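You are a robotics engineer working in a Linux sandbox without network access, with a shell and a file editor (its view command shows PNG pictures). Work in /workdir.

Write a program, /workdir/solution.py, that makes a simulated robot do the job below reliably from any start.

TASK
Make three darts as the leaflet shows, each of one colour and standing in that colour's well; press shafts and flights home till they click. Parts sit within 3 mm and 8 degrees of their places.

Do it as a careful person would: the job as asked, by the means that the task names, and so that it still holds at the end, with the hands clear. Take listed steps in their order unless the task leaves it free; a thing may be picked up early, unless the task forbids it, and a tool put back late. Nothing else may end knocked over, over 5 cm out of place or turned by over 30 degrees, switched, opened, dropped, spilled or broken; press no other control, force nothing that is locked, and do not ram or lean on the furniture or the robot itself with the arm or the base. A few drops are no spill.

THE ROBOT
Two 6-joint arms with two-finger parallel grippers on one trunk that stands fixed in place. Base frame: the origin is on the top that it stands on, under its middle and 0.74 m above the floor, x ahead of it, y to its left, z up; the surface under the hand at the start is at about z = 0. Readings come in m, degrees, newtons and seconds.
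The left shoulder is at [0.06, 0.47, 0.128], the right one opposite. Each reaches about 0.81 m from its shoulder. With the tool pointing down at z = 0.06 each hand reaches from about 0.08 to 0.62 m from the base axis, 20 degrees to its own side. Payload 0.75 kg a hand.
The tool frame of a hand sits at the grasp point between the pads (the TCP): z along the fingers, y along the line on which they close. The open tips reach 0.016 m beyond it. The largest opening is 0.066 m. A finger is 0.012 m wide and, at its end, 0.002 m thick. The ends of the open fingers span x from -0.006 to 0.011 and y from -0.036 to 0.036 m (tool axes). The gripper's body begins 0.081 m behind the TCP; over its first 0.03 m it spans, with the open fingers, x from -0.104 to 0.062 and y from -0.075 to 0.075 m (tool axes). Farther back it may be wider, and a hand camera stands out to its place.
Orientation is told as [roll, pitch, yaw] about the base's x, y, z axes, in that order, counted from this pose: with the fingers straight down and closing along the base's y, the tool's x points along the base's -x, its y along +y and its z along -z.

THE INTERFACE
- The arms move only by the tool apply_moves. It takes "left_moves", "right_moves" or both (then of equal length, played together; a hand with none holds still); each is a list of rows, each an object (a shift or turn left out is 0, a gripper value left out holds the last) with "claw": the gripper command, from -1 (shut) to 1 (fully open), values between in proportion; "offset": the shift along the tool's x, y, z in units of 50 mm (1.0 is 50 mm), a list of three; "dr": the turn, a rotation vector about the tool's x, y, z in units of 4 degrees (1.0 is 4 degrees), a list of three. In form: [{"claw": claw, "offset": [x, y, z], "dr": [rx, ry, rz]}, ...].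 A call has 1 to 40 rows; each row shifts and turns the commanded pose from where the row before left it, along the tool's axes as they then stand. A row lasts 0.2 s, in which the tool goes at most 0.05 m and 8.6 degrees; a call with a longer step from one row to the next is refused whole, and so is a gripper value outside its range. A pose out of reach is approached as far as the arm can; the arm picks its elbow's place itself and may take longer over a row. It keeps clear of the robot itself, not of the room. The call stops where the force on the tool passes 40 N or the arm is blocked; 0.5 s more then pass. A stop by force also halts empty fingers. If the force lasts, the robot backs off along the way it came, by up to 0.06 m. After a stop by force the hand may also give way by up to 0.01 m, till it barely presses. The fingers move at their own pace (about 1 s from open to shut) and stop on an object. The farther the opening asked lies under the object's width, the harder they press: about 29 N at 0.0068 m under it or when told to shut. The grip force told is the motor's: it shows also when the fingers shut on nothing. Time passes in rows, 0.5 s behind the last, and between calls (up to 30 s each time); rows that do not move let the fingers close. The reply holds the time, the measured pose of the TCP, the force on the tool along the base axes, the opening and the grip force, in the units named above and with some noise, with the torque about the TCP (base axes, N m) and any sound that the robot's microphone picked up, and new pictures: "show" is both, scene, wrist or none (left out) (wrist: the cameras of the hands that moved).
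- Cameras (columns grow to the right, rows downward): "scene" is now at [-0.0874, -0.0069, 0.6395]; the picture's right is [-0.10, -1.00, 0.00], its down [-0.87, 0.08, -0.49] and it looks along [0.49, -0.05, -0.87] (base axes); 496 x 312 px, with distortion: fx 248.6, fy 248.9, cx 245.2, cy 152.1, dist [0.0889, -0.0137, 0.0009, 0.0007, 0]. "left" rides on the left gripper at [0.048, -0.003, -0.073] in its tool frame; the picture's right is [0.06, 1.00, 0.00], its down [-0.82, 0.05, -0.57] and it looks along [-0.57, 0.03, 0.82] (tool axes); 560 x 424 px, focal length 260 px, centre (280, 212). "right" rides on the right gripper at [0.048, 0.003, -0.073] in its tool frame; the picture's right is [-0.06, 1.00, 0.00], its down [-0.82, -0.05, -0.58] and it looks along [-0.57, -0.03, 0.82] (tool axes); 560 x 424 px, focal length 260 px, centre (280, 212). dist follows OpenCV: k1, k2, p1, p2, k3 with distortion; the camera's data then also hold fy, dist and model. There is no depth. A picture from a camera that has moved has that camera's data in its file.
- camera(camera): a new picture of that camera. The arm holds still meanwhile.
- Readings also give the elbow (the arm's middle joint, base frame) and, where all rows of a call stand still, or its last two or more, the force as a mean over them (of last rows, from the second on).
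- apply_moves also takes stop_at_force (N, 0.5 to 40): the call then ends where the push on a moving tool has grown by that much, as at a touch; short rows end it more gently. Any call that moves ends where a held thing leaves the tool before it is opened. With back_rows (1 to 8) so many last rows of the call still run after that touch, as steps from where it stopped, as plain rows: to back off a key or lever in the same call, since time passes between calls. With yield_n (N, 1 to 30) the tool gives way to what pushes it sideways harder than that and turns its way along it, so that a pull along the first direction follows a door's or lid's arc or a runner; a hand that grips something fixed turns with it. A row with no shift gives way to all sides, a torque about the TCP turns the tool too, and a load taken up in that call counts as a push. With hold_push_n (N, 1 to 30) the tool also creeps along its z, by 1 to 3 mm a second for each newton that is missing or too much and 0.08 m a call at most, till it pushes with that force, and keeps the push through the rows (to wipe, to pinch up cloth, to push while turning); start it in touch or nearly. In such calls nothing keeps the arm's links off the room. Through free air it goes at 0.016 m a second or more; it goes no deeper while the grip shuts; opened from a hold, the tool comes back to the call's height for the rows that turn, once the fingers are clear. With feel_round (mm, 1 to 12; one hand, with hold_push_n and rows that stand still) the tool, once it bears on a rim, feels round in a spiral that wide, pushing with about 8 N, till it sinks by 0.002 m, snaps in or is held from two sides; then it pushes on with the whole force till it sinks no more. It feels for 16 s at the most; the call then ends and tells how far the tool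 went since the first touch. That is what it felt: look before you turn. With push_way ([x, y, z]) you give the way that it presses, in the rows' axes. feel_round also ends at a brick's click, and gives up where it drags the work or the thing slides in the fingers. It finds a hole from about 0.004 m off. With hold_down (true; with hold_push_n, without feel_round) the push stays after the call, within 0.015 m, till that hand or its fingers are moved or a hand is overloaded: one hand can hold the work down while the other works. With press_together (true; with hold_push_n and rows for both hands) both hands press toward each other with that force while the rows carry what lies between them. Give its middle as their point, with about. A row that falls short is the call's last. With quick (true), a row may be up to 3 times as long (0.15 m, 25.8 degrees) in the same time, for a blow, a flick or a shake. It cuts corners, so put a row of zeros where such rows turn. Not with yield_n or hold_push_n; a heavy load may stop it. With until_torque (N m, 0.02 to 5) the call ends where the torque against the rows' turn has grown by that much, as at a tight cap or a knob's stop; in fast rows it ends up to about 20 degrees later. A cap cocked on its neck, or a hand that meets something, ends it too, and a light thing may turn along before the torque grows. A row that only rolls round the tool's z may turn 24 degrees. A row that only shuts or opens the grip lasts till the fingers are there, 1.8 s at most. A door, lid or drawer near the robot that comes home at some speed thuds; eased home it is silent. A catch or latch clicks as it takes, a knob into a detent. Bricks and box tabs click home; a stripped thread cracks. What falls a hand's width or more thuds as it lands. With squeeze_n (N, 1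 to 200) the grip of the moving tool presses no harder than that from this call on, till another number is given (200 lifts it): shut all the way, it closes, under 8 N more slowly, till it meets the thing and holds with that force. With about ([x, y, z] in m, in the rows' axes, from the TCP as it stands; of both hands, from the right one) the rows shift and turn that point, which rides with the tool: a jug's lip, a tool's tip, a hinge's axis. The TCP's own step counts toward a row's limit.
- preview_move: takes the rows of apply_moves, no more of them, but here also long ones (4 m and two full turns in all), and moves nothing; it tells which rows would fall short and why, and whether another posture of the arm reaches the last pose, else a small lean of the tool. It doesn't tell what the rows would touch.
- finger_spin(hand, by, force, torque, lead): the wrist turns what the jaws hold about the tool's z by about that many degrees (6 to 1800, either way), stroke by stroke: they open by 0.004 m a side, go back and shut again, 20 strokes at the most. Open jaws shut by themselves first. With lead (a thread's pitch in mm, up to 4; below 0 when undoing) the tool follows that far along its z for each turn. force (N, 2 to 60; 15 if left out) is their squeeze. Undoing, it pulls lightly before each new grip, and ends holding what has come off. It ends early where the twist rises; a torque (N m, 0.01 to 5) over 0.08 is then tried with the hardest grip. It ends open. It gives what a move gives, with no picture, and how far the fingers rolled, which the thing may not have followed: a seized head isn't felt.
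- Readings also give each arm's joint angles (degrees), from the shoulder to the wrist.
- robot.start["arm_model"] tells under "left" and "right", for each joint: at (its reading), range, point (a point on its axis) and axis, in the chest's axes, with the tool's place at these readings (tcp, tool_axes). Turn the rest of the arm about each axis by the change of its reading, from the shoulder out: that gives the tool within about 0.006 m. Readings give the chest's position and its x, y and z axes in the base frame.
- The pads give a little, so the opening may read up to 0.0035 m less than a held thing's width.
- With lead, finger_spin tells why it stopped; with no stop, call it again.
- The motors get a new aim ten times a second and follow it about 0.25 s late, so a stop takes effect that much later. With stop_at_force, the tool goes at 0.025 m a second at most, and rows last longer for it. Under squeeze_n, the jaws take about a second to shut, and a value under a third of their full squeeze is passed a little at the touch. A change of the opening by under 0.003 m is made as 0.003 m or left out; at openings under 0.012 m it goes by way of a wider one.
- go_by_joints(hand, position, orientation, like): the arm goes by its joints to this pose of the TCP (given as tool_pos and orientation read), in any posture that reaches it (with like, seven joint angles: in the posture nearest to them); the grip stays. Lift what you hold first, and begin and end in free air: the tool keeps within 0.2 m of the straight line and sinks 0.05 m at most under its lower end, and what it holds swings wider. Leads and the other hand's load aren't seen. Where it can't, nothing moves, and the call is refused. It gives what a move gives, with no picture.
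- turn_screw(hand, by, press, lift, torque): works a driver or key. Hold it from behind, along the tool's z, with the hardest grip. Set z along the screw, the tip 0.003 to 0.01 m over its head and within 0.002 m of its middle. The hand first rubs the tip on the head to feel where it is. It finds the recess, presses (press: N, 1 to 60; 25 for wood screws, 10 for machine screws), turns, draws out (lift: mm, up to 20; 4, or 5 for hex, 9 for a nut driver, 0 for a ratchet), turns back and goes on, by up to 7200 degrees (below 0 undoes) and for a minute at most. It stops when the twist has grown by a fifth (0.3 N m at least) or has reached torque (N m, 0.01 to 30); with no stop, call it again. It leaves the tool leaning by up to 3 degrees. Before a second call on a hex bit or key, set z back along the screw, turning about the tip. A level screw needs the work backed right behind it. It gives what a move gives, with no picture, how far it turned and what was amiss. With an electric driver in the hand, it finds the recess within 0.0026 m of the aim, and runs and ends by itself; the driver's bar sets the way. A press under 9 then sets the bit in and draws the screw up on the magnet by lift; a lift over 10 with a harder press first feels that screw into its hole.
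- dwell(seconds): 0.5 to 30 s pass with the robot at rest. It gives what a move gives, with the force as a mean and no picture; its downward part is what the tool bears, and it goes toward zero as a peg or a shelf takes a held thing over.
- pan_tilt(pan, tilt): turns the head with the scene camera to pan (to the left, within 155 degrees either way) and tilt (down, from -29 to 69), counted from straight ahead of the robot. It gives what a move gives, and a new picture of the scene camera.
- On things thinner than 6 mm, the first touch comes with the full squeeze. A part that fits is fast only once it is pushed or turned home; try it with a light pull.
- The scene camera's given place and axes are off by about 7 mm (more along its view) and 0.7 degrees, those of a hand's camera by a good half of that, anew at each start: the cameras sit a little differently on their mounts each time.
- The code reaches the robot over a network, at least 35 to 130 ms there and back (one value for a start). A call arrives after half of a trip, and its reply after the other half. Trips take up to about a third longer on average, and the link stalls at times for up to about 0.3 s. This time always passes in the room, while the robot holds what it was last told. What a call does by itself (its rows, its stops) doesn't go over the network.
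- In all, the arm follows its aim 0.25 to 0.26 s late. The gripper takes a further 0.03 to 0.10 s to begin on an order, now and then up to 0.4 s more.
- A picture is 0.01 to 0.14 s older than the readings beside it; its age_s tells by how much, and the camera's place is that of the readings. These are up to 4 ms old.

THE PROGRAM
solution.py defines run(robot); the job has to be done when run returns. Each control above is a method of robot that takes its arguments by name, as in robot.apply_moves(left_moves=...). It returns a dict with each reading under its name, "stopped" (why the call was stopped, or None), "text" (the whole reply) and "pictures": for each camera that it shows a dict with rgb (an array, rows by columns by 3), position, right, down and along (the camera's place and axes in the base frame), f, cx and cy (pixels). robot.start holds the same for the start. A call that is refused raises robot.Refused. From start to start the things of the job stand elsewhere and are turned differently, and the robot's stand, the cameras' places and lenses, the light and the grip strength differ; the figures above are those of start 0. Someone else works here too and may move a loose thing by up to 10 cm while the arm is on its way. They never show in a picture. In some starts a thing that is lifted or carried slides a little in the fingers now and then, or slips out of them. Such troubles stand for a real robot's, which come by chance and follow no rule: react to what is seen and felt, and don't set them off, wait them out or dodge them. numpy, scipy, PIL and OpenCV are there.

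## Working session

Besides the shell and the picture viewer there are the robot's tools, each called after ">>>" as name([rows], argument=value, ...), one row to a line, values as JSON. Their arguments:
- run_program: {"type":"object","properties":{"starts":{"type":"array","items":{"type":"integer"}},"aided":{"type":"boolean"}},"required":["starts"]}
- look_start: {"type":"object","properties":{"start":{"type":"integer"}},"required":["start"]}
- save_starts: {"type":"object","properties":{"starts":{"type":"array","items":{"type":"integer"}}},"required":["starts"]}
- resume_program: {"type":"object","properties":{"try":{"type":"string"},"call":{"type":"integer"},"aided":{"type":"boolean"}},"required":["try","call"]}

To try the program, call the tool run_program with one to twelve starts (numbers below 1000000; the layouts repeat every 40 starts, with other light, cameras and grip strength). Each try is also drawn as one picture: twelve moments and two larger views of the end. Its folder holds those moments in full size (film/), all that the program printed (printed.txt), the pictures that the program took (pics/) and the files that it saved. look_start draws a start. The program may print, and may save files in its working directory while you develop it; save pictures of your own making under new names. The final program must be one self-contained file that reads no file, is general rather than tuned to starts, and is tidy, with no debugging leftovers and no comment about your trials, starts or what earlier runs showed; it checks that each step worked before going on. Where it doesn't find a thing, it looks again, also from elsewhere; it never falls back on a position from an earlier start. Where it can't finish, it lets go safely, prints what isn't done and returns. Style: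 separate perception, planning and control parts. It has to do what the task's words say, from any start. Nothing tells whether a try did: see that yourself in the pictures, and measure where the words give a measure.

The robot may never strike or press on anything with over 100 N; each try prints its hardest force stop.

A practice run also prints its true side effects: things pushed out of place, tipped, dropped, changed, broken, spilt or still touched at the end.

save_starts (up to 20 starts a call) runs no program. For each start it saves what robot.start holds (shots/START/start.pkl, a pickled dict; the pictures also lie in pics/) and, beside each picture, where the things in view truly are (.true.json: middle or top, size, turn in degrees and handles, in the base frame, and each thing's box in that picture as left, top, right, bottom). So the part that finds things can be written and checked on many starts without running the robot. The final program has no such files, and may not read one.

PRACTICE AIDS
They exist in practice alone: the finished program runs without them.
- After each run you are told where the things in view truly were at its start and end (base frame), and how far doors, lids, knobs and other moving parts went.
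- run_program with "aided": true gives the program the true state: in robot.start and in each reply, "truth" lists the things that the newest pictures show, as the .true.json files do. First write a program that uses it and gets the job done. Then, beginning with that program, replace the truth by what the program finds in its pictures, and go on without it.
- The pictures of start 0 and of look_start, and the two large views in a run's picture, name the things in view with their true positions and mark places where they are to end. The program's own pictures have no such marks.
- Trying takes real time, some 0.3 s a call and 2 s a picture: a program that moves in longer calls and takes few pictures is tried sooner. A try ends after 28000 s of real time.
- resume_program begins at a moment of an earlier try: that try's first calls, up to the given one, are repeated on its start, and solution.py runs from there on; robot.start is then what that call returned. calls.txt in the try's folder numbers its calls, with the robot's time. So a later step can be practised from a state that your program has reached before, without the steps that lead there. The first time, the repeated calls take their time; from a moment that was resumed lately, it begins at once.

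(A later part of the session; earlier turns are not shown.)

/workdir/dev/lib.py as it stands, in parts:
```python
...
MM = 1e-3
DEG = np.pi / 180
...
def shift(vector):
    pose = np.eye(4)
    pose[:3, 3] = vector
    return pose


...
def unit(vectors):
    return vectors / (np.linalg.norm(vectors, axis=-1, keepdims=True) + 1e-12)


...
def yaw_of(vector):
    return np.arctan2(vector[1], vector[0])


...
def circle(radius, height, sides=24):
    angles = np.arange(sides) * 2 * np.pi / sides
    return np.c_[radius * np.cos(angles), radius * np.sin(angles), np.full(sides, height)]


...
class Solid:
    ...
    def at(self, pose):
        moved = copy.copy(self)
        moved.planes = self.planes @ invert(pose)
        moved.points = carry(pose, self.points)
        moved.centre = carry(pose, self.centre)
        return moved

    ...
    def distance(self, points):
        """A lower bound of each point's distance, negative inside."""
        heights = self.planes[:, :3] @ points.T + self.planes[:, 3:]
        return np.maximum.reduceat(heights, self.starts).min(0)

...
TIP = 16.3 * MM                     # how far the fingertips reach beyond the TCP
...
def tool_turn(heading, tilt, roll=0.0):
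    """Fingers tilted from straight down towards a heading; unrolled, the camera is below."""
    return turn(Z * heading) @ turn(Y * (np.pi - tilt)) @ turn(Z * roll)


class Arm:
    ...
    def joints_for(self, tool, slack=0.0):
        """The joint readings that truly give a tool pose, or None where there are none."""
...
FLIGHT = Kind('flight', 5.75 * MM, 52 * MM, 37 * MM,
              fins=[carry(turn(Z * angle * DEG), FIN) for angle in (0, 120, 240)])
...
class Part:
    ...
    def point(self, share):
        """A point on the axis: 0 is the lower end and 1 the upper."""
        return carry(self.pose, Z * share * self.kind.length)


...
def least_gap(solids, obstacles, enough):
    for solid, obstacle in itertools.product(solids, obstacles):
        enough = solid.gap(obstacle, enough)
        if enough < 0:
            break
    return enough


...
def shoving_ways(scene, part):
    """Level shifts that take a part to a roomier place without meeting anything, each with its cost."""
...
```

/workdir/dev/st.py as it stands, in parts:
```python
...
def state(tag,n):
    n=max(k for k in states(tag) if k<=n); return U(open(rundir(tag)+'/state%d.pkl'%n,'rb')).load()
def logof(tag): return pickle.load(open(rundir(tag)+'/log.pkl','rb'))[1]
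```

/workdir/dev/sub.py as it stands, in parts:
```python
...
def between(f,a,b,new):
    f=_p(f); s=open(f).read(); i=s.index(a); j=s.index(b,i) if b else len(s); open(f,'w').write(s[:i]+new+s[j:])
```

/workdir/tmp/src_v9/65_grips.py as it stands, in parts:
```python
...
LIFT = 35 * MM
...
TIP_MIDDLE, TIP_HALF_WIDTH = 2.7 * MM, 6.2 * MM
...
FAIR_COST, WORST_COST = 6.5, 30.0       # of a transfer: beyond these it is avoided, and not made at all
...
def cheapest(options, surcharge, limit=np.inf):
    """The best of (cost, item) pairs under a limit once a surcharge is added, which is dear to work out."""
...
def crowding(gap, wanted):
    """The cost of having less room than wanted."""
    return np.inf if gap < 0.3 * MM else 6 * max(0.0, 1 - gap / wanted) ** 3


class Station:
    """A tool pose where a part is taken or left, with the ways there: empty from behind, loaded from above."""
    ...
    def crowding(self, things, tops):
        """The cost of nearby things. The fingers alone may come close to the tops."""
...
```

```bash
cd /workdir; cat src/50_parts.py
```

```text
# =============================================================================
# Perception: the parts
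# =============================================================================

FAVOUR = 1.2        # another pose has to explain the pictures this much better than the expected one
PLAIN_EVIDENCE = 0.5        # of which end is which: what one good near view gives at least


@dataclass(eq=False)
class Fit:
    """A pose of a part that is being fitted to pictures.

    The pose may differ from `start` by a twist about `pivot` of the size `spread`.
    For a part in a hand, both are given in that hand's tool frame.
    """
    part: Part
    start: np.ndarray
    pivot: np.ndarray
    spread: np.ndarray
    hand: str = None
    state: np.ndarray = field(default_factory=lambda: np.zeros(6))
    outline: Counter = field(default_factory=Counter)       # per view: how much of it should show
    matched: Counter = field(default_factory=Counter)       # per view: how much of it does show

    def carrier(self, view):
        return view.tools[self.hand] if self.hand else np.eye(4)

    def pose(self):
        return self.pivot @ nudge(self.state) @ invert(self.pivot) @ self.start

    def solid(self, view):
        return self.part.kind.solid.at(self.carrier(view) @ self.pose())

    def adopt(self):
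        """Gives the part the fitted pose."""
        if self.hand:
            self.part.held = self.pose()
        else:
            self.part.pose, self.part.views = self.pose(), [view for view, _ in self.matched.most_common(5)]

    def support(self, views=None):
        """The share of the visible outline that the pictures bear out."""
        views = views or list(self.outline)
        return sum(self.matched[view] for view in views) / (sum(self.outline[view] for view in views) + 2)

    def best_support(self, views):
        return max(self.support([view]) for view in views)


def levelled(kind, pose):
    """The pose of a short part turned about its middle until it is plumb or level, if it nearly is."""
    axis, middle = pose[:3, 2], shift(carry(pose, Z * kind.length / 2))
    true = unit(axis * (Z if abs(axis[2]) > 0.8 else X + Y))
    if not kind.holes or angle_between(axis, true) > 10 * DEG:
        return pose
    return middle @ turn(np.cross(axis, true)) @ invert(middle) @ pose


def resting_fit(part, pose, slack=4 * MM):
    """A fit for a part that stands or lies on something."""
    pose = levelled(part.kind, pose)
    axis = pose[:3, 2]
    if abs(axis[2]) > 0.8:
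        lean = (0.7 if part.kind is WELL or part.kind.holes and not part.dart else 3) * DEG
        spin = 15 * DEG if part.kind is FLIGHT else 1e-6
        return Fit(part, pose, shift(pose[:3, 3]), np.array([slack, slack, MM, lean, lean, spin]))
    pivot = shift(carry(pose, Z * part.kind.length / 2)) @ turn(Z * yaw_of(axis))
    rise, roll, pitch = (2, 12, 4) if part.kind is FLIGHT else (0.7, 1e-6, 2)
    return Fit(part, pose, pivot, np.array([slack, slack, rise * MM, roll * DEG, pitch * DEG, 15 * DEG]))


def part_edges(view, part, pose, reach, hiders, alike):
    """Edges of a part's outline, and of the rim and the mouth of each bored end that faces the camera."""
    kind = part.kind
    found = [find_edges(view, kind.painted.at(pose), part.colour, reach, hiders=hiders, alike=alike)]
    for end in kind.holes:
        facing = unit(view.eye - carry(pose, kind.rims[end].centre)) @ pose[:3, 2] * (2 * end - 1)
        if facing > 0.25:
            face = carry(pose, circle(0.75 * kind.radius, end * kind.length))
            face = face[~np.any([solid.blocks(view.eye, face) for solid in view.hands], axis=0)]
            if len(face):
                shade = np.median(view.sample(view.project(face)[0][None])[0], axis=0)
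                found.append(find_edges(view, kind.rims[end].at(pose), shade, min(reach, 3),
                                        hiders=hiders, alike=alike))
                if facing > 0.4:
                    found.append(find_edges(view, kind.mouths[end].at(pose), shade, min(reach, 3),
                                            hollow=True, hiders=hiders))
    return [edges for edges in found if edges]


def refine(fits, views, scene, reaches=(5, 3, 2, 2)):
    """Fits poses jointly to the edges in the views, and returns their states' covariance.

    Each view may be a little shifted, least of all one of the camera's own load. It may show things
    a little too wide, and each part's body and bore may be a little thicker than its model's.
    """
    fitted = [fit.part for fit in fits]
    still = [(part.colour, part.solid()) for part in scene.others() if part not in fitted]
    rings = [(colour, scene.well(colour).solid()) for colour in COLOURS]
    tops = scene.tops(sunk=MM)
    wobbles = [0.25 + (0.15 * MM if fits[0].hand == view.hand else view.wobble)
               * view.focal / np.linalg.norm(fits[0].solid(view).centre - view.eye) for view in views]
    spread = np.concatenate([fit.spread for fit in fits] + [(size, size, 0.25) for size in wobbles]
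                            + [[0.12 * MM, 0.4 * MM] * len(fits)])
    state = np.zeros(len(spread))
    poses = 6 * len(fits)
    state[:poses] = np.concatenate([fit.state for fit in fits])
    covariance = np.diag(spread ** 2)
    for reach in reaches:
        sightings = []
        for (j, view), (i, fit) in itertools.product(enumerate(views), enumerate(fits)):
            around = still + [(other.part.colour, other.solid(view)) for other in fits if other is not fit]
            hiders = scene.fixtures + [solid for _, solid in around]
            if fit.part.kind is not WELL:
                hiders, around = hiders + tops, around + rings
            for edges in part_edges(view, fit.part, fit.carrier(view) @ fit.pose(), reach + wobbles[j], hiders,
                                    [solid for colour, solid in around if colour == fit.part.colour]):
                rows = np.zeros((len(edges.weights), len(spread)))
                pivot = fit.carrier(view) @ fit.pivot @ shift(fit.state[:3])
                rows[:, 6 * i:6 * i + 6] = edges.rows @ twist_map(pivot)
                rows[:, poses + 3 * j:poses + 3 * j + 3] = np.c_[edges.normals, np.ones(len(rows))]
                rows[:, 2 * (i - len(fits)) + edges.hollow] = edges.swelling
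                sightings.append((fit, view, edges, rows, edges.offsets - rows[:, poses:] @ state[poses:]))
        for fit in fits:
            fit.outline, fit.matched = Counter(), Counter()
        if not sightings:
            break
        step, covariance = robust_step(
            np.vstack([rows for *_, rows, _ in sightings]),
            np.concatenate([offsets for *_, offsets in sightings]),
            np.concatenate([edges.weights * edges.found for _, _, edges, _, _ in sightings]),
            state, spread, reach / 4)
        state += step
        for i, fit in enumerate(fits):
            fit.state = state[6 * i:6 * i + 6].copy()
        for fit, view, edges, rows, offsets in sightings:
            fit.outline[view] += edges.weights.sum()
            fit.matched[view] += edges.weights @ (edges.found & (np.abs(offsets - rows @ step) < 1.2))
    return covariance[:poses, :poses]


def silhouette(view, solid, corner, shape):
    """The pixels that a solid covers in a window of the picture."""
    mask = np.zeros(shape, np.uint8)
    for corners in solid.pieces():
        pixels = np.clip(view.project(corners)[0] - corner, -2000, 2000)
        cv2.fillConvexPoly(mask, cv2.convexHull((pixels * 8).round().astype(np.int32)), 1, shift=3)
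    return mask.astype(bool)


def resting_turns(kind):
    """The ways in which a kind of part may be turned when it rests on a level top: a flight, on one fin or two."""
    yaws = np.arange(0, 180 if kind is COLLAR else 360, 5 if kind is SHAFT else 15) * DEG
    standing = [turn(Z * spin) for spin in kind.spins]
    lying = [turn(Y * (85 if kind is FLIGHT else 90) * DEG) @ turned for turned in standing[::2]]
    return ([turn(Z * yaw) @ turned for yaw in yaws for turned in lying]
            + standing + [turn(Y * np.pi)] * (kind is NOSE))


def poses_for_blob(view, blob, kind, scene):
    """Resting poses of a kind of part that would look like a blob: the likeliest, standing and lying."""
    corner = blob.min(0) - 25
    patch = np.zeros(np.ptp(blob, axis=0)[::-1] + 51, bool)
    patch[tuple((blob - corner).T[::-1])] = True
    rated = []
    for turned in resting_turns(kind):
        solid = kind.painted.at(turned)
        middle = carry(turned, Z * (0.44 * kind.length if kind is FLIGHT else kind.painted.centre[2]))
        for floor in (0.0, BOARD_TOP, STAND_TOP):
            place = view.at_height(blob.mean(0), floor + middle[2] - solid.points[:, 2].min())
            if any(scene.floor(place + aside * 6 * MM) == floor for aside in (X, Y, -X, -Y)):
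                covered = silhouette(view, solid.at(shift(place - middle)), corner, patch.shape)
                rated.append(((covered & patch).sum() / (covered | patch).sum(), floor,
                              shift(place - middle) @ turned))
    chosen = defaultdict(list)
    for overlap, floor, pose in sorted(rated, key=lambda entry: -entry[0]):
        alike = chosen[floor, abs(pose[2, 2]) > 0.9]
        if overlap > 0.3 and len(alike) < 4 and all(np.abs(pose - other)[:3, :3].max() > 0.6 for other in alike):
            alike.append(pose)
    slides = np.arange(-24, 25, 8) * MM if kind is SHAFT else (0,)
    return [pose @ shift(Z * slide) for poses in chosen.values() for pose in poses for slide in slides]


def is_explained(view, blob, colour, scene):
    """Whether a blob shows something known, or something beyond the working area."""
    points = np.array([view.at_height(pixel, -MM) for pixel in blob[::len(blob) // 12]])
    known = [scene.leaflet] + [part.solid() for part in scene.others() if part.colour == colour]
    if colour in COLOURS:
        known.append(RING.at(scene.stand @ shift(WELL_PLACES[colour])))
    covered = np.any([solid.blocks(view.eye, points, 2 * MM) for solid in known + TRUNK + view.hands], axis=0)
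    outside = (np.abs(points[:, :2] - (0.3, 0)) > (0.42, 0.64)).any(1)
    size = np.ptp(blob, axis=0).max() / view.focal * np.linalg.norm(points.mean(0) - view.eye)
    return (covered | outside).mean() > 0.6 or not 6 * MM < size < 0.2


def hole_evidence(part, pose, views, scene):
    """How well the pictures agree that the part's ends are dark just where it has holes.

    Only near views count: from afar a shaded face looks like a hole.
    """
    kind, evidence = part.kind, 0.0
    hiders = scene.things(part) + scene.tops(sunk=MM)
    for view, end in itertools.product(views, (0, 1) if kind.holes else ()):
        face = pose @ shift(Z * end * kind.length)
        sight = view.eye - face[:3, 3]
        size = view.focal * kind.radius * (2 * end - 1) * (face[:3, 2] @ sight) / (sight @ sight)
        if size < 4:
            continue
        points = carry(face, np.vstack([circle(1.2 * MM, 0, 12), circle(0.68 * kind.radius, 0, 12)]))
        pixels = view.project(points)[0]
        hidden = np.any([solid.blocks(view.eye, points, MM) for solid in hiders + view.hands], axis=0)
        shown = (view.frames(pixels) & ~hidden).reshape(2, 12)
        if (shown.sum(1) > 3).all():
            middle, rim = np.log(view.sample(pixels.reshape(2, 12, 2)).mean(2) + 6)
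            darkness = np.quantile(rim[shown[1]], 0.3) - middle[shown[0]].mean()
            evidence += min(size - 3, 8) * np.clip(darkness - 0.15, -0.15, 0.15) * (1 if end in kind.holes else -1)
    return evidence


def plug_evidence(part, pose, views, scene):
    """How well the pictures agree that a shaft's colour ends in a dark plug at its lower end alone."""
    evidence, hiders = 0.0, scene.things(part)
    for view, (along, sign) in itertools.product(views, ((PLUG / 2, 1), (SHAFT.length + PLUG / 2, -1))):
        middle = carry(pose, Z * along)
        points = middle + np.outer((0, 8 * MM, -8 * MM), unit(np.cross(pose[:3, 2], middle - view.eye)))
        pixels = view.project(points)[0]
        hidden = any(solid.blocks(view.eye, points).any() for solid in hiders + view.hands)
        if view.frames(pixels).all() and not hidden:
            rgb = view.sample(pixels[None])[0]
            plug, *sides = np.log(rgb.mean(1) + 6)
            coloured = likeness(part.colour, rgb[0]) > 0.5
            evidence += -0.6 if coloured else 3 * sign * np.clip(min(sides) - plug - 0.2, -0.2, 0.2)
    return evidence


def end_evidence(part, pose, views, scene):
    """How well the pictures agree with a pose as to which end is which."""
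    return (plug_evidence if part.kind is SHAFT else hole_evidence)(part, pose, views, scene)


def rating(fit, scene):
    return sum(fit.matched.values()) * fit.support() + 8 * end_evidence(fit.part, fit.pose(), list(fit.outline), scene)


def is_convincing(fit):
    """Whether two views, or one near one, show most of a fitted outline."""
    good = [fit.matched[view] for view in fit.outline if fit.support([view]) > 0.5]
    return fit.support() > 0.5 and (len(good) > 1 or sum(good) > 14)


def is_sunk(fit, scene):
    """Whether a fitted pose reaches into the top that it should rest on."""
    solid = fit.part.kind.solid.at(fit.pose())
    return solid.points[:, 2].min() < min(map(scene.floor, solid.pieces()[0][::12])) - 4 * MM


def seat_fits(part, seat):
    """Fits for a part that is in its seat or, if it is a nose, cocked there."""
    leans = [0 * Z, *circle(18 * DEG, 0, 6)] if part.kind is NOSE else [0 * Z]
    lean = (3 if part.kind is NOSE else 1) * DEG
    spread = np.array([2 * MM, 2 * MM, 3 * MM, lean, lean, 15 * DEG if part.kind is FLIGHT else 1e-6])
    return [Fit(part, seat @ turn(lean) @ turn(Z * spin), shift(seat[:3, 3]), spread)
            for lean in leans for spin in part.kind.spins]


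def is_seated(pose, seat):
    return (np.linalg.norm((pose - seat)[:3, 3] * (1, 1, 0.7)) < 4 * MM
            and angle_between(pose[:3, 2], Z) < 9 * DEG)


def find_parts(scene, views):
    """Looks in the views for the missing parts: in the rack, in a seat where they were last, or anywhere."""
    def accept(fits, source=None, expected=None):
        for fit in fits:
            if source:
                refine([fit], [source], scene, (4, 3))
            if not source or fit.support() > 0.35:
                refine([fit], views, scene)
        best = max((fit for fit in fits if not (source and is_sunk(fit, scene))),
                   key=lambda fit: rating(fit, scene) * (FAVOUR if fit is expected else 1), default=None)
        found = best is not None and is_convincing(best)
        if found:
            best.adopt()
            if best.part.kind is NOSE and hole_evidence(best.part, best.pose(), views, scene) < -PLAIN_EVIDENCE:
                best.part.pose = end_over_end(NOSE, best.pose())
        return found

    for part, dart in itertools.product(scene.missing(), COLOURS):
        if part.pose is None and part.colour in (dart, 'brass') and scene.wanted(dart) is part.kind:
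            seat = scene.seat(dart)
            if part.last is not None and np.linalg.norm((part.last - seat[:3, 3])[:2]) < 30 * MM:
                fits = seat_fits(part, seat)
                if accept(fits, expected=fits[0]) and is_seated(part.pose, seat):
                    part.dart, part.pose = dart, seat @ turn(Z * yaw_of((invert(seat) @ part.pose)[:, 0]))
    for part in scene.missing():
        if part.kind is SHAFT:
            accept([resting_fit(part, scene.boards[0] @ shift(hole), 1.5 * MM) for hole in RACK_HOLES])
    for colour in (*COLOURS, 'brass'):
        blobs = [(view, blob) for view in views for blob in view.blobs(colour)
                 if view.frames(blob, 1).all()]
        for view, blob in sorted(blobs, key=lambda entry: -len(entry[1])):
            missing = {part.kind: part for part in scene.missing() if part.colour == colour}
            if missing and not is_explained(view, blob, colour, scene):
                accept([resting_fit(part, pose) for part in missing.values()
                        for pose in poses_for_blob(view, blob, part.kind, scene)], view)


def confirm(part, views, scene):
    """Refines a resting part's pose by new views: True if they show it there, False if not, else None."""
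    fit = resting_fit(part, part.pose)
    refine([fit], views, scene)
    if sum(fit.outline.values()) < 8:
        return None
    if fit.support() < 0.4:
        return False
    refine([fit], part.views + views, scene, (3, 2))
    if fit.support(views) < 0.4:
        return False
    fit.adopt()
    return True


def is_gone(part, views, scene):
    """Whether some of the views should show a resting part, and none of them does."""
    fit = resting_fit(part, part.pose)
    refine([fit], views, scene)
    supports = [fit.support([view]) for view in views if fit.outline[view] > 8]
    return bool(supports) and max(supports) < 0.45


def grip_pivot(part):
    """The point where the pads hold a carried part, in the tool's frame."""
    return shift(carry(part.held, Z * (part.kind.lowest_grip + 6 * MM)) * (1, 0, 1))


def slipped(part, slide, swing, spin):
    """A carried part's pose in the tool's frame after sliding, swinging and rolling between the pads."""
    pivot = grip_pivot(part)
    return shift(slide) @ pivot @ turn(Y * swing) @ invert(pivot) @ part.held @ turn(Z * spin)


def held_fit(part, held):
    """A fit for a carried part that sits about so in the tool's frame."""
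    pivot = shift(carry(held @ invert(part.held), grip_pivot(part)[:3, 3]))
    spread = np.array([2 * MM, 0.3 * MM, 2 * MM, 0.7 * DEG, 4 * DEG, 0.7 * DEG])
    if part.kind is FLIGHT:
        pivot[:3, :3] = held[:3, :3] @ turn(Z * (yaw_of(held[1, :2]) - 90 * DEG))[:3, :3]
        spread[5] = 10 * DEG
    return Fit(part, held, pivot, spread, part.hand)


class Patch:
    """Where a view surely shows a carried part's colour near the fingers, and where it surely does not."""

    def __init__(self, view, part, scene):
        self.view, self.part, self.tool = view, part, view.tools[part.hand]
        solid = part.kind.solid.at(self.tool @ part.held)
        pixels, depth = view.project(solid.points)
        margin = 15 * MM * view.focal / depth.mean()
        self.corner, end = np.clip([pixels.min(0) - margin, pixels.max(0) + margin], 0, view.size).astype(int)
        window = tuple(map(slice, self.corner[::-1], end[::-1]))
        rgb, coloured = view.image[window], view.mask(part.colour)[window]
        self.shape = coloured.shape
        alike = [other for other in scene.others() + [scene.well(dart) for dart in COLOURS]
                 if other.colour == part.colour]
        nearer = [other for other in scene.others() if view.project(other.point(1))[1] < depth.max()]
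        self.sure = coloured & ~self.cover([other.solid() for other in alike], 3)
        self.never = (~coloured & (rgb.max(2) > 60) & (rgb.max(2) < 245)
                      & ~self.cover(view.hands + [other.solid() for other in nearer], 2))

    def cover(self, solids, widening):
        mask = np.zeros(self.shape, np.uint8)
        for solid in solids:
            if mask.size and (self.view.project(solid.points)[1] > 2 * MM).all():
                mask |= silhouette(self.view, solid, self.corner, self.shape)
        return cv2.dilate(mask, None, iterations=widening) > 0 if mask.size else mask > 0

    def misfit(self, held):
        """The pixels that speak against a pose in the tool's frame, as a share of those that it covers."""
        if not self.sure.size:
            return 0.0
        covered = silhouette(self.view, self.part.kind.painted.at(self.tool @ held), self.corner, self.shape)
        return np.where(covered, self.never, self.sure).sum() / (covered.sum() + 50)


def measure_held(part, views, scene):
    """Updates how a part sits in the fingers, and tells whether the views show it there.

    If it does not sit about as believed, all the ways in which it may have slipped are tried.
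    """
    def fitted(held):
        fit = held_fit(part, held)
        refine([fit], views, scene, (7, 4, 3, 2))
        return fit

    def doubt(held):
        change = twist_of(invert(grip_pivot(part)) @ held @ invert(part.held) @ grip_pivot(part))
        return (sum(patch.misfit(held) for patch in patches)
                + np.linalg.norm(change[:3]) / (200 * MM) + abs(change[4]) / (200 * DEG))

    def merit(fit):
        return fit.support() - doubt(fit.pose()) + 0.08 * (fit is fits[0])

    patches = [Patch(view, part, scene) for view in views]
    fits = [fitted(part.held)]
    dbg('    held first', fits[0].support(), doubt(fits[0].pose()))
    if merit(fits[0]) < 0.68:
        slides = box(range(-9, 10, 3), (0,), range(-9, 10, 3))
        for swing in np.arange(-36, 37, 9) * DEG:
            fits.append(fitted(min((slipped(part, slide, swing, spin) for slide in slides
                                    for spin in part.kind.spins), key=doubt)))
    best = max(fits, key=merit)
    dbg('    held best', best.support(), doubt(best.pose()), len(fits))
    seen = best.support() > min(0.45, 0.2 + doubt(best.pose())) or best.best_support(views) > 0.65
    if seen:
        best.adopt()
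    return seen


class Alignment:
    """A carried part and what it is to enter, fitted together to all the views taken of them."""

    def __init__(self, part, target, scene):
        self.part, self.target, self.scene = part, target, scene
        self.fits = [held_fit(part, part.held), resting_fit(target, target.pose, 1.5 * MM)]
        self.fits[0].spread[4] = 2 * DEG
        self.views = []

    def add(self, views):
        """Updates both poses, and returns the covariance of the level offset between end and mouth."""
        for view in views:
            if view.wobble == BETWEEN_ARMS:
                load = self.part.kind.painted.at(view.tools[self.part.hand] @ self.part.held)
                register(view, visible_outline(view, load), self.part.colour)
        drifts = [0 * Z] if self.views else [0 * Z, views[-1].drift(self.target.point(1))]
        self.views += views
        load, host = self.fits
        trials = [[replace(load, start=load.start @ turn(Z * spin)),
                   replace(host, start=shift(drift) @ host.start, pivot=shift(drift) @ host.pivot)]
                  for drift in drifts for spin in self.part.kind.spins]
        covariances = [refine(fits, self.views, self.scene, (6, 3, 2, 2)) for fits in trials]
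        best = max(range(len(trials)), key=lambda i: sum(fit.support() for fit in trials[i]) + 0.03 * (i == 0))
        self.fits = trials[best]
        for fit in self.fits:
            dbg('    support', fit.part, np.array([fit.support([view]) for view in views]) * 10, [round(v) for v in fit.outline.values()], fit.state[:3] / MM, fit.state[3:] / DEG)
            if fit.best_support(views) < 0.35:
                raise Setback(f'the {fit.part} is not seen where it should be')
            fit.adopt()
        tool = views[-1].tools[self.part.hand]
        rows = [np.c_[np.eye(3), np.cross(np.eye(3), point).T] @ twist_map(pivot) for point, pivot in (
            (carry(tool, self.part.held[:3, 3]), tool @ self.fits[0].pivot),
            (self.target.point(1), self.fits[1].pivot))]
        offset = np.c_[rows[0], -rows[1]][:2]
        return offset @ covariances[best] @ offset.T
```

```bash
cd /workdir/dev; ./py audit.py $(ls ../runs | grep -E "^03[1478]") 2>&1 | cut -d'|' -f1,2 | grep -v '| *$' | cut -c1-150; cat > ../tmp/s.py <<'E'
from st import *
log=logof('041_start171')
prev=None
for i,(n,k,r) in enumerate(log[:90]):
    for t in r.get('truth',[]):
        if 'stand' in t['name']:
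            c=(tuple(t['centre']),t.get('turn'))
            if c!=prev: print(i,n,t,r['clock'],r['left_tool_pos']); prev=c
E
./py ../tmp/s.py; sed -n 1,112p ../src/60_routes.py | head -0; cat ../src/40_pictures.py | sed -n 1,130p
```

```text
start10 OK F32 DET1 EAS2 | red flight@472-478:17 
_start3 OK F17 DET2 JAM4 ent1 sur2 | blue nose@110-114:64 
start21 OK F18 DET1 EAS2 | red nose@112-116:85 
start33 OK F17 DET2 EAS3 | green nose@56-60:59 
start34 OK F17 DET4 JAM2 EAS4 ent1 | red nose@119-123:98 green flight@427-432:10 
start38 OK F18 DET1 EAS1 | blue flight@366-380:81 
start39 OK F17 EAS3 | red flight@408-423:66 
tart124 OK F16 DET3 EAS2 | blue flight@479-483:61 
tart127 OK F21 DET3 EAS2 | red flight@257-261:50 
tart129 OK F17 DET1 EAS3 | blue nose@81-85:78 
tart130 OK F16 DET1 EAS3 | red flight@456-473:97 
0 apply_moves {'name': 'dart stand', 'centre': [0.253, -0.026, 0.016], 'size': [0.23, 0.08, 0.032], 'yaw': -95.0, 'tilt': 0, 'foot_top_z': [0.0, 0.032]} 2.4 [0.3559, 0.3503, 0.2638]
69 apply_moves {'name': 'dart stand', 'centre': [0.233, -0.048, 0.016], 'size': [0.23, 0.08, 0.032], 'yaw': -96.0, 'tilt': 0, 'foot_top_z': [0.0, 0.032]} 96.5 [0.2486, -0.0968, 0.0885]
# =============================================================================
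# Perception: pictures and edges
# =============================================================================

BETWEEN_ARMS = 1.5 * MM     # how far the two calibrated arms may disagree


def above(value, limit, width):
    """A soft test that goes from 0 to 1 as the value passes the limit."""
    return np.clip(0.5 + (value - limit) / width, 0, 1)


def colour_gains(images):
    """The gains that turn the table in a camera's pictures a middling grey."""
    pixels = np.array(images)[:, ::3, ::3].reshape(-1, 3).astype(np.float32)
    red, green, blue = np.log(pixels + 6).T
    greyish = (pixels.max(1) > 90) & (np.abs(red - green + 0.09) < 0.12) & (np.abs(blue - green) < 0.15)
    return 150 / np.median(pixels[greyish], axis=0) if greyish.any() else np.ones(3)


def likeness(colour, rgb):
    """How much each pixel looks like a named material or a sampled colour, from 0 to 1."""
    logs = np.log(rgb.astype(np.float32) + 6)
    red, green, blue = np.moveaxis(logs, -1, 0)
    if not isinstance(colour, str):
        return above(0.25, np.abs(logs - np.log(colour + 6)).max(-1), 0.35)
    if colour == 'red':
        return above(red - green, 0.55, 0.25) * above(blue - green, -0.32, 0.1)
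    if colour == 'green':
        return above(green - red, 0.2, 0.25) * above(green - blue, 0.13, 0.12)
    if colour == 'blue':
        return above(blue - red, 0.35, 0.25) * above(blue - green, 0.17, 0.12)
    if colour == 'brass':
        return above(2 * green - blue - red, 0.23, 0.2) * above(0.24, np.abs(red - green - 0.2), 0.08)
    if colour == 'wood':
        return above(red - blue, 0.17, 0.12) * above(green - red, -0.5, 0.1)
    return above(-green, -np.log(95), 0.4)      # dark


class View:
    """A hand camera's picture, with the state of both arms when it was taken."""

    def __init__(self, reply, hand, arms, gains):
        picture = reply['pictures'][hand]
        self.hand = hand
        self.image = cv2.GaussianBlur(np.ascontiguousarray(picture['rgb']), (0, 0), 0.7)
        self.balance(gains)
        self.size = np.array(self.image.shape[1::-1])
        self.focal = picture['f']
        self.middle = self.true_middle = np.array([picture['cx'], picture['cy']]) - 0.5
        self.wobble = 0.45 * MM     # how far what it shows may be shifted
        self.joints = {h: arms[h].read_joints(reply) for h in HANDS}
        self.openings = {h: reply[h + '_opening'] for h in HANDS}
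        self.place(arms)

    def balance(self, gains):
        self.image = np.clip(self.image * gains + 0.5, 0, 255).astype(np.uint8)

    def place(self, arms):
        """Works out where the camera and the hands were, by the arms' calibration."""
        self.pose = arms[self.hand].camera_pose(self.joints[self.hand])
        self.eye = self.pose[:3, 3]
        self.tools = {h: arms[h].pose(self.joints[h]) for h in HANDS}
        other = partner(self.hand)
        # What it may see of the robot: its own two fingers, the other two, and the rest of the other arm.
        self.hands = (placed_fingers(FINGERS, self.tools[self.hand], self.openings[self.hand])
                      + placed_fingers(FINGER_LOOKS, self.tools[other], self.openings[other])
                      + arms[other].solids(self.joints[other], self.openings[other])[2:])

    def project(self, points):
        """Pixels and depths of points."""
        local = (points - self.eye) @ self.pose[:3, :3]
        depth = np.maximum(local[..., 2], 1e-4)
        return self.middle + self.focal * local[..., :2] / depth[..., None], depth

    def drift(self, point):
        """The shift that keeps a point on its pixel, now that the view has been registered."""
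        return self.pose[:3, :2] @ (self.true_middle - self.middle) * self.project(point)[1] / self.focal

    def frames(self, pixels, border=3):
        return ((pixels > border) & (pixels < self.size - 1 - border)).all(-1)

    def at_height(self, pixel, height):
        """The point at some height that a pixel looks at."""
        ray = self.pose[:3, :3] @ np.r_[(pixel - self.middle) / self.focal, 1]
        return self.eye + ray * (height - self.eye[2]) / min(ray[2], -1e-3)

    def sample(self, pixels):
        """Colours at a two-dimensional array of pixels."""
        return cv2.remap(self.image, pixels.astype(np.float32), None, cv2.INTER_LINEAR,
                         borderMode=cv2.BORDER_REPLICATE)

    def mask(self, colour, level=0.5):
        return (likeness(colour, self.image) > level) & (self.image.max(2) > 30)

    def blobs(self, colour, least=12, level=0.5):
        """The patches of one colour, each as an array of pixels."""
        mask = self.mask(colour, level)
        _, labels, stats, _ = cv2.connectedComponentsWithStats(mask.astype(np.uint8))
        return [np.argwhere(labels[y:y + h, x:x + w] == i)[:, ::-1] + (x, y)
                for i, (x, y, w, h, area) in enumerate(stats) if i and area >= least]

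    def motion_rows(self, points, normals):
        """How many pixels the points move along picture normals for a twist about the origin."""
        pixels, depth = self.project(points)
        slant = -((pixels - self.middle) * normals).sum(1) / self.focal
        gradient = np.c_[normals, slant] @ self.pose[:3, :3].T * (self.focal / depth)[:, None]
        return np.c_[gradient, np.cross(points, gradient)]


@dataclass
class Edges:
    """The outline of a model in one view, set against the edges found there."""
    normals: np.ndarray         # in the picture, away from the coloured side
    rows: np.ndarray            # see View.motion_rows
    weights: np.ndarray
    offsets: np.ndarray         # pixels from the outline to the edge
    found: np.ndarray
    swelling: np.ndarray = 0.0  # pixels that the outline moves for each metre that the model is thicker
    hollow: bool = False        # whether it is the edge of a hole


def visible_outline(view, solid, hiders=(), alike=(), floor=-1.0):
    """Points of a solid's outline above `floor` that should show as edges, with normals and weights.

    `hiders` matter where they stand in front, things of like colour also behind.
    """
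    points, outward, along = solid.contour(view.eye)
    pixels, depth = view.project(points)
    kept = view.frames(pixels) & (depth > 0.03) & (points[:, 2] > floor)
```

```bash
cd /workdir/dev; cat > ../tmp/s.py <<'E'
from st import *
job=state('041_start171',568)[0]; sc=job.scene
p=[p for p in sc.parts if p.kind is FLIGHT and not p.dart and p.colour=='blue'][0]
for c,m in sorted(shoving_ways(sc,p),key=lambda o:o[0]): print('%.2f'%c,(sc.stand[:3,:3].T@m)/MM)
E
./py ../tmp/s.py; cat ../src/10_geometry.py | sed -n 55,157p; sed -n 1,158p ../src/20_arm.py
```

```text
0.80 [-40.   0.   0.]
0.85 [-37.   15.3   0. ]
0.86 [-37.  -15.3   0. ]
1.20 [-42.4  42.4   0. ]
1.20 [-55.4  23.    0. ]
1.20 [-60.   0.   0.]
1.20 [-55.4 -23.    0. ]
1.20 [-42.4 -42.4   0. ]
1.25 [-28.3  28.3   0. ]
1.27 [-20.   0.   0.]
1.40 [-18.5   7.7   0. ]
1.44 [-18.5  -7.7   0. ]
1.47 [-23.  -55.4   0. ]
1.49 [-28.3 -28.3   0. ]
1.60 [-56.6  56.6   0. ]
1.60 [-73.9  30.6   0. ]
1.60 [-80.   0.   0.]
1.60 [-73.9 -30.6   0. ]
1.60 [-56.6 -56.6   0. ]
1.62 [-30.6 -73.9   0. ]
1.76 [-14.1 -14.1   0. ]
1.80 [-14.1  14.1   0. ]
1.86 [-23.   55.4   0. ]
1.93 [-30.6  73.9   0. ]
1.99 [-15.3  37.    0. ]
2.31 [-15.3 -37.    0. ]
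2.97 [ -0. -80.   0.]
    axes = pose[:3, :3]
    return np.block([[axes, np.cross(pose[:3, 3], axes.T).T], [np.zeros((3, 3)), axes]])


def flat_pose(x, y, yaw):
    return shift([x, y, 0]) @ turn(Z * yaw)


def yaw_of(vector):
    return np.arctan2(vector[1], vector[0])


def box(xs, ys, zs):
    """Corners of a box whose bounds are given in millimetres."""
    return np.array(list(itertools.product(xs, ys, zs))) * MM


def circle(radius, height, sides=24):
    angles = np.arange(sides) * 2 * np.pi / sides
    return np.c_[radius * np.cos(angles), radius * np.sin(angles), np.full(sides, height)]


def cylinder(radius, bottom, top, sides=24):
    return np.vstack([circle(radius, bottom, sides), circle(radius, top, sides)])


class Solid:
    """A union of convex pieces, each given by its corners.

    It is kept as bounding planes and as points along the edges. Each point
    knows the two planes that meet there and the length of edge it stands for.
    """

    def __init__(self, *pieces, spacing=4 * MM):
        planes, points, faces, lengths, self.starts = [], [], [], [], []
        for corners in pieces:
            hull = ConvexHull(corners)
            own, face = np.unique(hull.equations.round(6) + 0.0, axis=0, return_inverse=True)
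            face = face.ravel() + len(planes)
            self.starts.append(len(planes))
            planes.extend(own)
            for i, k in zip(*np.nonzero(face[:, None] < face[hull.neighbors])):
                a, b = corners[np.delete(hull.simplices[i], k)]
                length = np.linalg.norm(b - a)
                count = int(length / spacing) + 1
                points.extend(a + np.outer(np.arange(count) + 0.5, b - a) / count)
                faces += [(face[i], face[hull.neighbors[i, k]])] * count
                lengths += [length / count] * count
        self.planes, self.faces, self.lengths = map(np.array, (planes, faces, lengths))
        self.points = np.vstack([points, *pieces])
        self.piece_ends = len(points) + np.cumsum([0] + [len(corners) for corners in pieces])
        self.centre = (self.points.min(0) + self.points.max(0)) / 2
        self.radius = np.linalg.norm(self.points - self.centre, axis=1).max()

    def at(self, pose):
        moved = copy.copy(self)
        moved.planes = self.planes @ invert(pose)
        moved.points = carry(pose, self.points)
        moved.centre = carry(pose, self.centre)
        return moved

    def pieces(self):
        return np.split(self.points, self.piece_ends)[1:-1]

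    def distance(self, points):
        """A lower bound of each point's distance, negative inside."""
        heights = self.planes[:, :3] @ points.T + self.planes[:, 3:]
        return np.maximum.reduceat(heights, self.starts).min(0)

    def gap(self, other, enough):
        """The room between two solids, reckoned up to `enough`."""
        if np.linalg.norm(self.centre - other.centre) > self.radius + other.radius + enough:
            return enough
        for a, b in ((self, other), (other, self)):
            near = ((a.points - b.centre) ** 2).sum(1) < (b.radius + enough) ** 2
            if near.any():
                enough = min(enough, b.distance(a.points[near]).min())
        return enough

    def blocks(self, eye, points, margin=0.0, upto=1.0):
        """Which lines of sight meet the solid, followed `upto` times as far as their points."""
        rays = points - eye
        towards = self.centre - eye
        hit = towards @ towards - (unit(rays) @ towards) ** 2 < (self.radius + margin) ** 2
        if hit.any():
            slopes = self.planes[:, :3] @ rays[hit].T + 1e-12
            crossings = (margin - self.planes @ np.r_[eye, 1])[:, None] / slopes
            enter = np.maximum.reduceat(np.where(slopes < 0, crossings, 0), self.starts)
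            leave = np.minimum.reduceat(np.where(slopes > 0, crossings, upto), self.starts)
            hit[hit] = (np.maximum(enter, 0) < np.minimum(leave, upto)).any(0)
        return hit

    def contour(self, eye):
        """Points where lines of sight graze the pieces, with outward normals and edge vectors."""
        facing = self.planes @ np.r_[eye, 1] > 0
        kept = np.nonzero(facing[self.faces[:, 0]] != facing[self.faces[:, 1]])[0]
        first, second = self.planes[self.faces[kept].T, :3]
        along = unit(np.cross(first, second))
        outward = unit(np.cross(along, self.points[kept] - eye))
        outward *= np.sign((outward * (first + second)).sum(1, keepdims=True))
        return self.points[kept], outward, along * self.lengths[kept, None]


# =============================================================================
# The robot's arms
# =============================================================================

UPPER_ARM, FOREARM, HAND_LENGTH = np.hypot(0.3, 0.05955), 0.3, 0.1997
ELBOW_CRANK = np.arctan2(0.05955, 0.3)
# Usable joint ranges; the waist counts towards the robot's middle.
JOINT_LOW = np.array([-50, -60, 24, -150, 14, -166]) * DEG
JOINT_HIGH = np.array([75.5, 64, 152, 150, 119, 166]) * DEG
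JOINT_SLACK = np.array([1, 4, 8, 15, 6, 7]) * DEG       # what a correction may use beyond them
STIFFNESS = np.array([41, 265, 227, 11, 37, 10.0])      # N m per radian
FULL_OPENING = 66 * MM
TIP = 16.3 * MM                     # how far the fingertips reach beyond the TCP
CAMERA_PLACE = np.array([48, 0, -73]) * MM

# How far an arm may be from its readings: six joint zeros, the place of its
# foot, and the shift and turn of its camera on the mount.
ARM_ERROR_SPREAD = np.r_[np.array([1.5, 1, 1, 4, 4, 4]) * DEG, [5 * MM] * 3,
                         np.array([2.5, 2.5, 4.5]) * MM, [0.35 * DEG] * 3]


def partner(hand):
    return HANDS[1 - HANDS.index(hand)]


def finger_solid(side):
    """A finger with its gripping face in the plane y = 0."""
    sections = [box((-3.5, 9), (0, 2), (16.3,)), box((-8, 12), (0, 10), (0,)),
                box((-18, 17), (0, 21), (-20,)), box((-30, 25), (0, 29), (-43,)),
                box((-20, 15), (0, 29), (-70,))]
    return Solid(np.vstack(sections) * [1, side, 1])


def finger_look(side):
    """The same finger as pictures show it, without the room that is kept around it."""
    sections = [box((-2.15, 7.85), (0, 0.9), (16.5,)), box((-24.5, 19.3), (0, 28.3), (-43,)),
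                box((-20, 15), (0, 29), (-70,))]
    return Solid(np.vstack(sections) * [1, side, 1], spacing=1.5 * MM)


FINGERS = {side: finger_solid(side) for side in (-1, 1)}
FINGER_LOOKS = {side: finger_look(side) for side in (-1, 1)}
# The outline of a fingertip as the hand's camera sees it.
FINGERTIP_RIM = np.array([(11.4, 10, 0), (8.9, 0, 16.5), (-1.6, 0, 16.5), (-4.5, 0, 0)]) * MM
GRIPPER_BODY = Solid(box((-30, 20), (-75, 75), (-97, -70)),        # rail
                     box((-42, 25), (-37, 37), (-225, -97)),       # motor and wrist
                     box((-125, -42), (-25, 25), (-137, -92)),     # bracket
                     spacing=8 * MM)
CAMERA_BODY = Solid(box((20, 62), (-13, 13), (-95, -70)), spacing=8 * MM)
ELBOW_BODY = Solid(box((-22, 60), (-36, 36), (200, 322)), spacing=20 * MM)
FOREARM_BODY = Solid(cylinder(0.04, -0.02, 0.32, sides=8), spacing=20 * MM)


def placed_fingers(fingers, tool, opening):
    return [fingers[side].at(tool @ shift(Y * side * opening / 2)) for side in fingers]


def gripper_solids(tool, opening):
    return placed_fingers(FINGERS, tool, opening) + [GRIPPER_BODY.at(tool), CAMERA_BODY.at(tool)]


def tool_turn(heading, tilt, roll=0.0):
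    """Fingers tilted from straight down towards a heading; unrolled, the camera is below."""
    return turn(Z * heading) @ turn(Y * (np.pi - tilt)) @ turn(Z * roll)


class Arm:
    """Kinematics of one arm, both as its motors tell them and as they truly are."""

    def __init__(self, hand):
        self.hand = hand
        self.side = 1 if hand == 'left' else -1
        self.shoulder = np.array([0.06, 0.47 * self.side, 0.128])
        self.error = np.zeros(len(ARM_ERROR_SPREAD))
        self.mount = None       # the camera's nominal pose in the tool's frame
        self.barred = []        # postures to which it found no way

    def joint_frames(self, joints):
        """The nominal frame after each joint, and the tool's."""
        frames, frame = [], shift(self.shoulder)
        reaches = (0 * Z, 0 * Z, np.array([0.05955, 0, 0.3]), 0 * Z, FOREARM * Z, 0 * Z)
        for angle, axis, reach in zip(joints, (Z, Y, Y, Z, Y, Z), reaches):
            link = turn(axis * angle)
            link[:3, 3] = reach
            frame = frame @ link
            frames.append(frame)
        return frames + [frame @ shift(Z * HAND_LENGTH)]

    def nominal_pose(self, joints):
        return self.joint_frames(joints)[-1]

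    def nominal_joints(self, tool):
        """Elbow-up joint angles for a nominal tool pose, or None out of reach."""
        wrist = tool[:3, 3] - tool[:3, 2] * HAND_LENGTH - self.shoulder
        cosine = (wrist @ wrist - UPPER_ARM ** 2 - FOREARM ** 2) / (2 * UPPER_ARM * FOREARM)
        if abs(cosine) > 1:
            return None
        bend = np.arccos(cosine)
        waist = yaw_of(wrist)
        lean = (np.arctan2(np.hypot(*wrist[:2]), wrist[2])
                - np.arctan2(FOREARM * np.sin(bend), UPPER_ARM + FOREARM * cosine))
        rest = (turn(Z * waist) @ turn(Y * (lean + bend)))[:3, :3].T @ tool[:3, :3]
        return np.array([waist, lean - ELBOW_CRANK, bend + ELBOW_CRANK, yaw_of(rest[:, 2]),
                         np.arccos(np.clip(rest[2, 2], -1, 1)),
                         np.arctan2(rest[2, 1], -rest[2, 0])])

    def pose(self, joints, error=None):
        """Where the tool truly is at these joint readings."""
        error = self.error if error is None else error
        return shift(error[6:9]) @ self.nominal_pose(joints + error[:6])

    def joints_for(self, tool, slack=0.0):
        """The joint readings that truly give a tool pose, or None where there are none."""
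        joints = self.nominal_joints(shift(-self.error[6:9]) @ tool)
        if joints is None:
            return None
        joints -= self.error[:6]
        ranged = joints * (-self.side, 1, 1, 1, 1, 1)
        return joints if ((ranged > JOINT_LOW - slack) & (ranged < JOINT_HIGH + slack)).all() else None

    def read_mount(self, reply):
        """Notes where the camera is said to ride on the hand."""
        picture = reply['pictures'][self.hand]
        left, _, right = np.linalg.svd(np.c_[picture['right'], picture['down'], picture['along']])
        camera = shift(picture['position'])
        camera[:3, :3] = left @ right
        self.mount = invert(self.nominal_pose(self.read_joints(reply))) @ camera

    def camera_pose(self, joints, error=None):
        """Where the hand camera truly is at these joint readings."""
        error = self.error if error is None else error
        return self.pose(joints, error) @ self.mount @ nudge(error[9:])

    def torques(self, joints, force, point):
        """The joint torques with which the arm exerts a force at a point."""
        frames = self.joint_frames(joints + self.error[:6])
        point = point - self.error[6:9]
        return np.array([frame[:3, column] @ np.cross(point - frame[:3, 3], force)
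                         for frame, column in zip(frames, (2, 1, 1, 2, 1, 2))])

    def solids(self, joints, opening):
        """The two fingers, the gripper's body, its camera, the forearm and the elbow."""
        frames = self.joint_frames(joints + self.error[:6])
        foot = shift(self.error[6:9])
        return gripper_solids(foot @ frames[-1], opening) + [FOREARM_BODY.at(foot @ frames[3]),
                                                             ELBOW_BODY.at(foot @ frames[1])]

    def read_joints(self, reply):
        """The joint readings of a reply, refined by the finer reading of the tool's pose."""
        roll, pitch, yaw = np.array(reply[self.hand + '_orientation']) * DEG
        tool = (shift(reply[self.hand + '_tool_pos']) @ turn(Z * yaw) @ turn(Y * pitch)
                @ turn(X * roll) @ turn(Y * np.pi))
        signs = np.array([-self.side, 1, 1, -self.side, 1, -self.side])
        coarse = np.delete(reply[self.hand + '_joint angles'], 2) * signs * DEG
        fine = self.nominal_joints(tool)
        return fine if fine is not None and np.abs(fine - coarse).max() < DEG else coarse
```

```bash
cd /workdir; cat > tmp/e.py <<'E'
from sub import *
f='65_grips'
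between(f,'def shoving_ways','def viewing_poses','''def shoving_ways(scene, part):
    """Level shifts that take a part to a roomier place unhindered: each with its cost and the point to push at."""
    solid, floor = part.solid(), scene.floor(part.point(0.5))
    walls = scene.things(part) + [top for top in scene.tops() if top.points[:, 2].max() > floor + MM]
    for way in circle(1, 0, 16) @ scene.stand[:3, :3].T:
        ahead = solid.points[np.abs((solid.points - solid.centre) @ np.cross(Z, way)) < 12 * MM]
        rear = np.r_[solid.centre[:2], floor] + way * ((ahead - solid.centre) @ way).min()
        behind = min(wall.distance(rear + [Z * 4 * MM - way * 9 * MM])[0] for wall in walls)
        gaps = [least_gap([solid.at(shift(way * gone * 5 * MM))], walls, 40 * MM) for gone in range(17)]
        for steps in (4, 8, 12, 16) if behind > 3 * MM else ():
            if min(gaps[:steps + 1]) > min(gaps[0], 4 * MM) - MM and gaps[steps] > gaps[0] + 5 * MM:
                yield (crowding(behind, 25 * MM) + crowding(gaps[steps], 40 * MM) + 0.1 * steps,
                       rear, way * steps * 5 * MM)


def plan_shove(scene, arms, part):
    """The Stations between which shut fingertips push a hemmed-in part to a roomier place; or None."""
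    solid, things, tops, options = part.solid(), scene.things(part), scene.tops(), []
    turns = [(0, 0), *itertools.product((24 * DEG, 44 * DEG), np.arange(4) * 90 * DEG)]
    for cost, rear, move in sorted(shoving_ways(scene, part), key=lambda option: option[0])[:16]:
        way, across = unit(move), unit(np.cross(Z, move))
        for arm, heading, (tilt, roll), (back, aside) in itertools.product(
                arms.values(), np.arange(8) * 45 * DEG, turns, ((9, 0), (15, 0), (12, 3), (12, -3))):
            start = rear + (across * aside - way * back + Z * (4 + 2.5 * np.sin(tilt))) * MM
            tool = shift(start) @ tool_turn(yaw_of(way) + heading, tilt, roll) @ shift((-TIP_MIDDLE, 0, -TIP))
            if arm.joints_for(tool) is not None:
                options.append((cost + tilt + 0.02 * back + 0.3 * abs(aside),
                                (arm, tool, shift(move + way * (back - 4) * MM) @ tool)))

    def stations(arm, *tools):
        return [Station(arm, tool, LIFT, 0, 0) for tool in tools]

    def surcharge(option):
        start, end = stations(*option)
        cost = start.strain + end.strain
        for station, near in ((start, tops + [solid]), (end, tops)):
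            cost += station.crowding(things, near) if cost < WORST_COST else 0
        return cost

    _, best = cheapest(options, surcharge, WORST_COST)
    return best and stations(*best)


''')
E
cat dev/sub.py; dev/py tmp/e.py; grep -n -A3 "def viewing_poses" src/65_grips.py | head; dev/build.sh; cd dev; ./py why.py 041_start171 568 flight blue
```

```text
def _p(f): return '/workdir/'+f if '/' in f else '/workdir/src/%s.py'%f
def sub(f,a,b):
    f=_p(f); s=open(f).read(); assert s.count(a)==1,(f,a,s.count(a)); open(f,'w').write(s.replace(a,b))
def between(f,a,b,new):
    f=_p(f); s=open(f).read(); i=s.index(a); j=s.index(b,i) if b else len(s); open(f,'w').write(s[:i]+new+s[j:])
373:def viewing_poses():
374-    """Tool poses whose camera sees the origin, each with the camera's place."""
375-    poses = []
376-    for heading, dip, roll, off_axis in itertools.product(range(0, 360, 20), (12, 28, 45, 65),
at [ 160.5 -114.9   17.1] axis [ 0.3 -1.   0.1] stand frame [-66.7 -73.9  17.1] gap 7.534463373584058 25.362463800526065
picks [] 0.9s
shove ('right', array([ -8.8, -87.6,   0. ]), array([-0.,  0., -1.])) 3.3s
```

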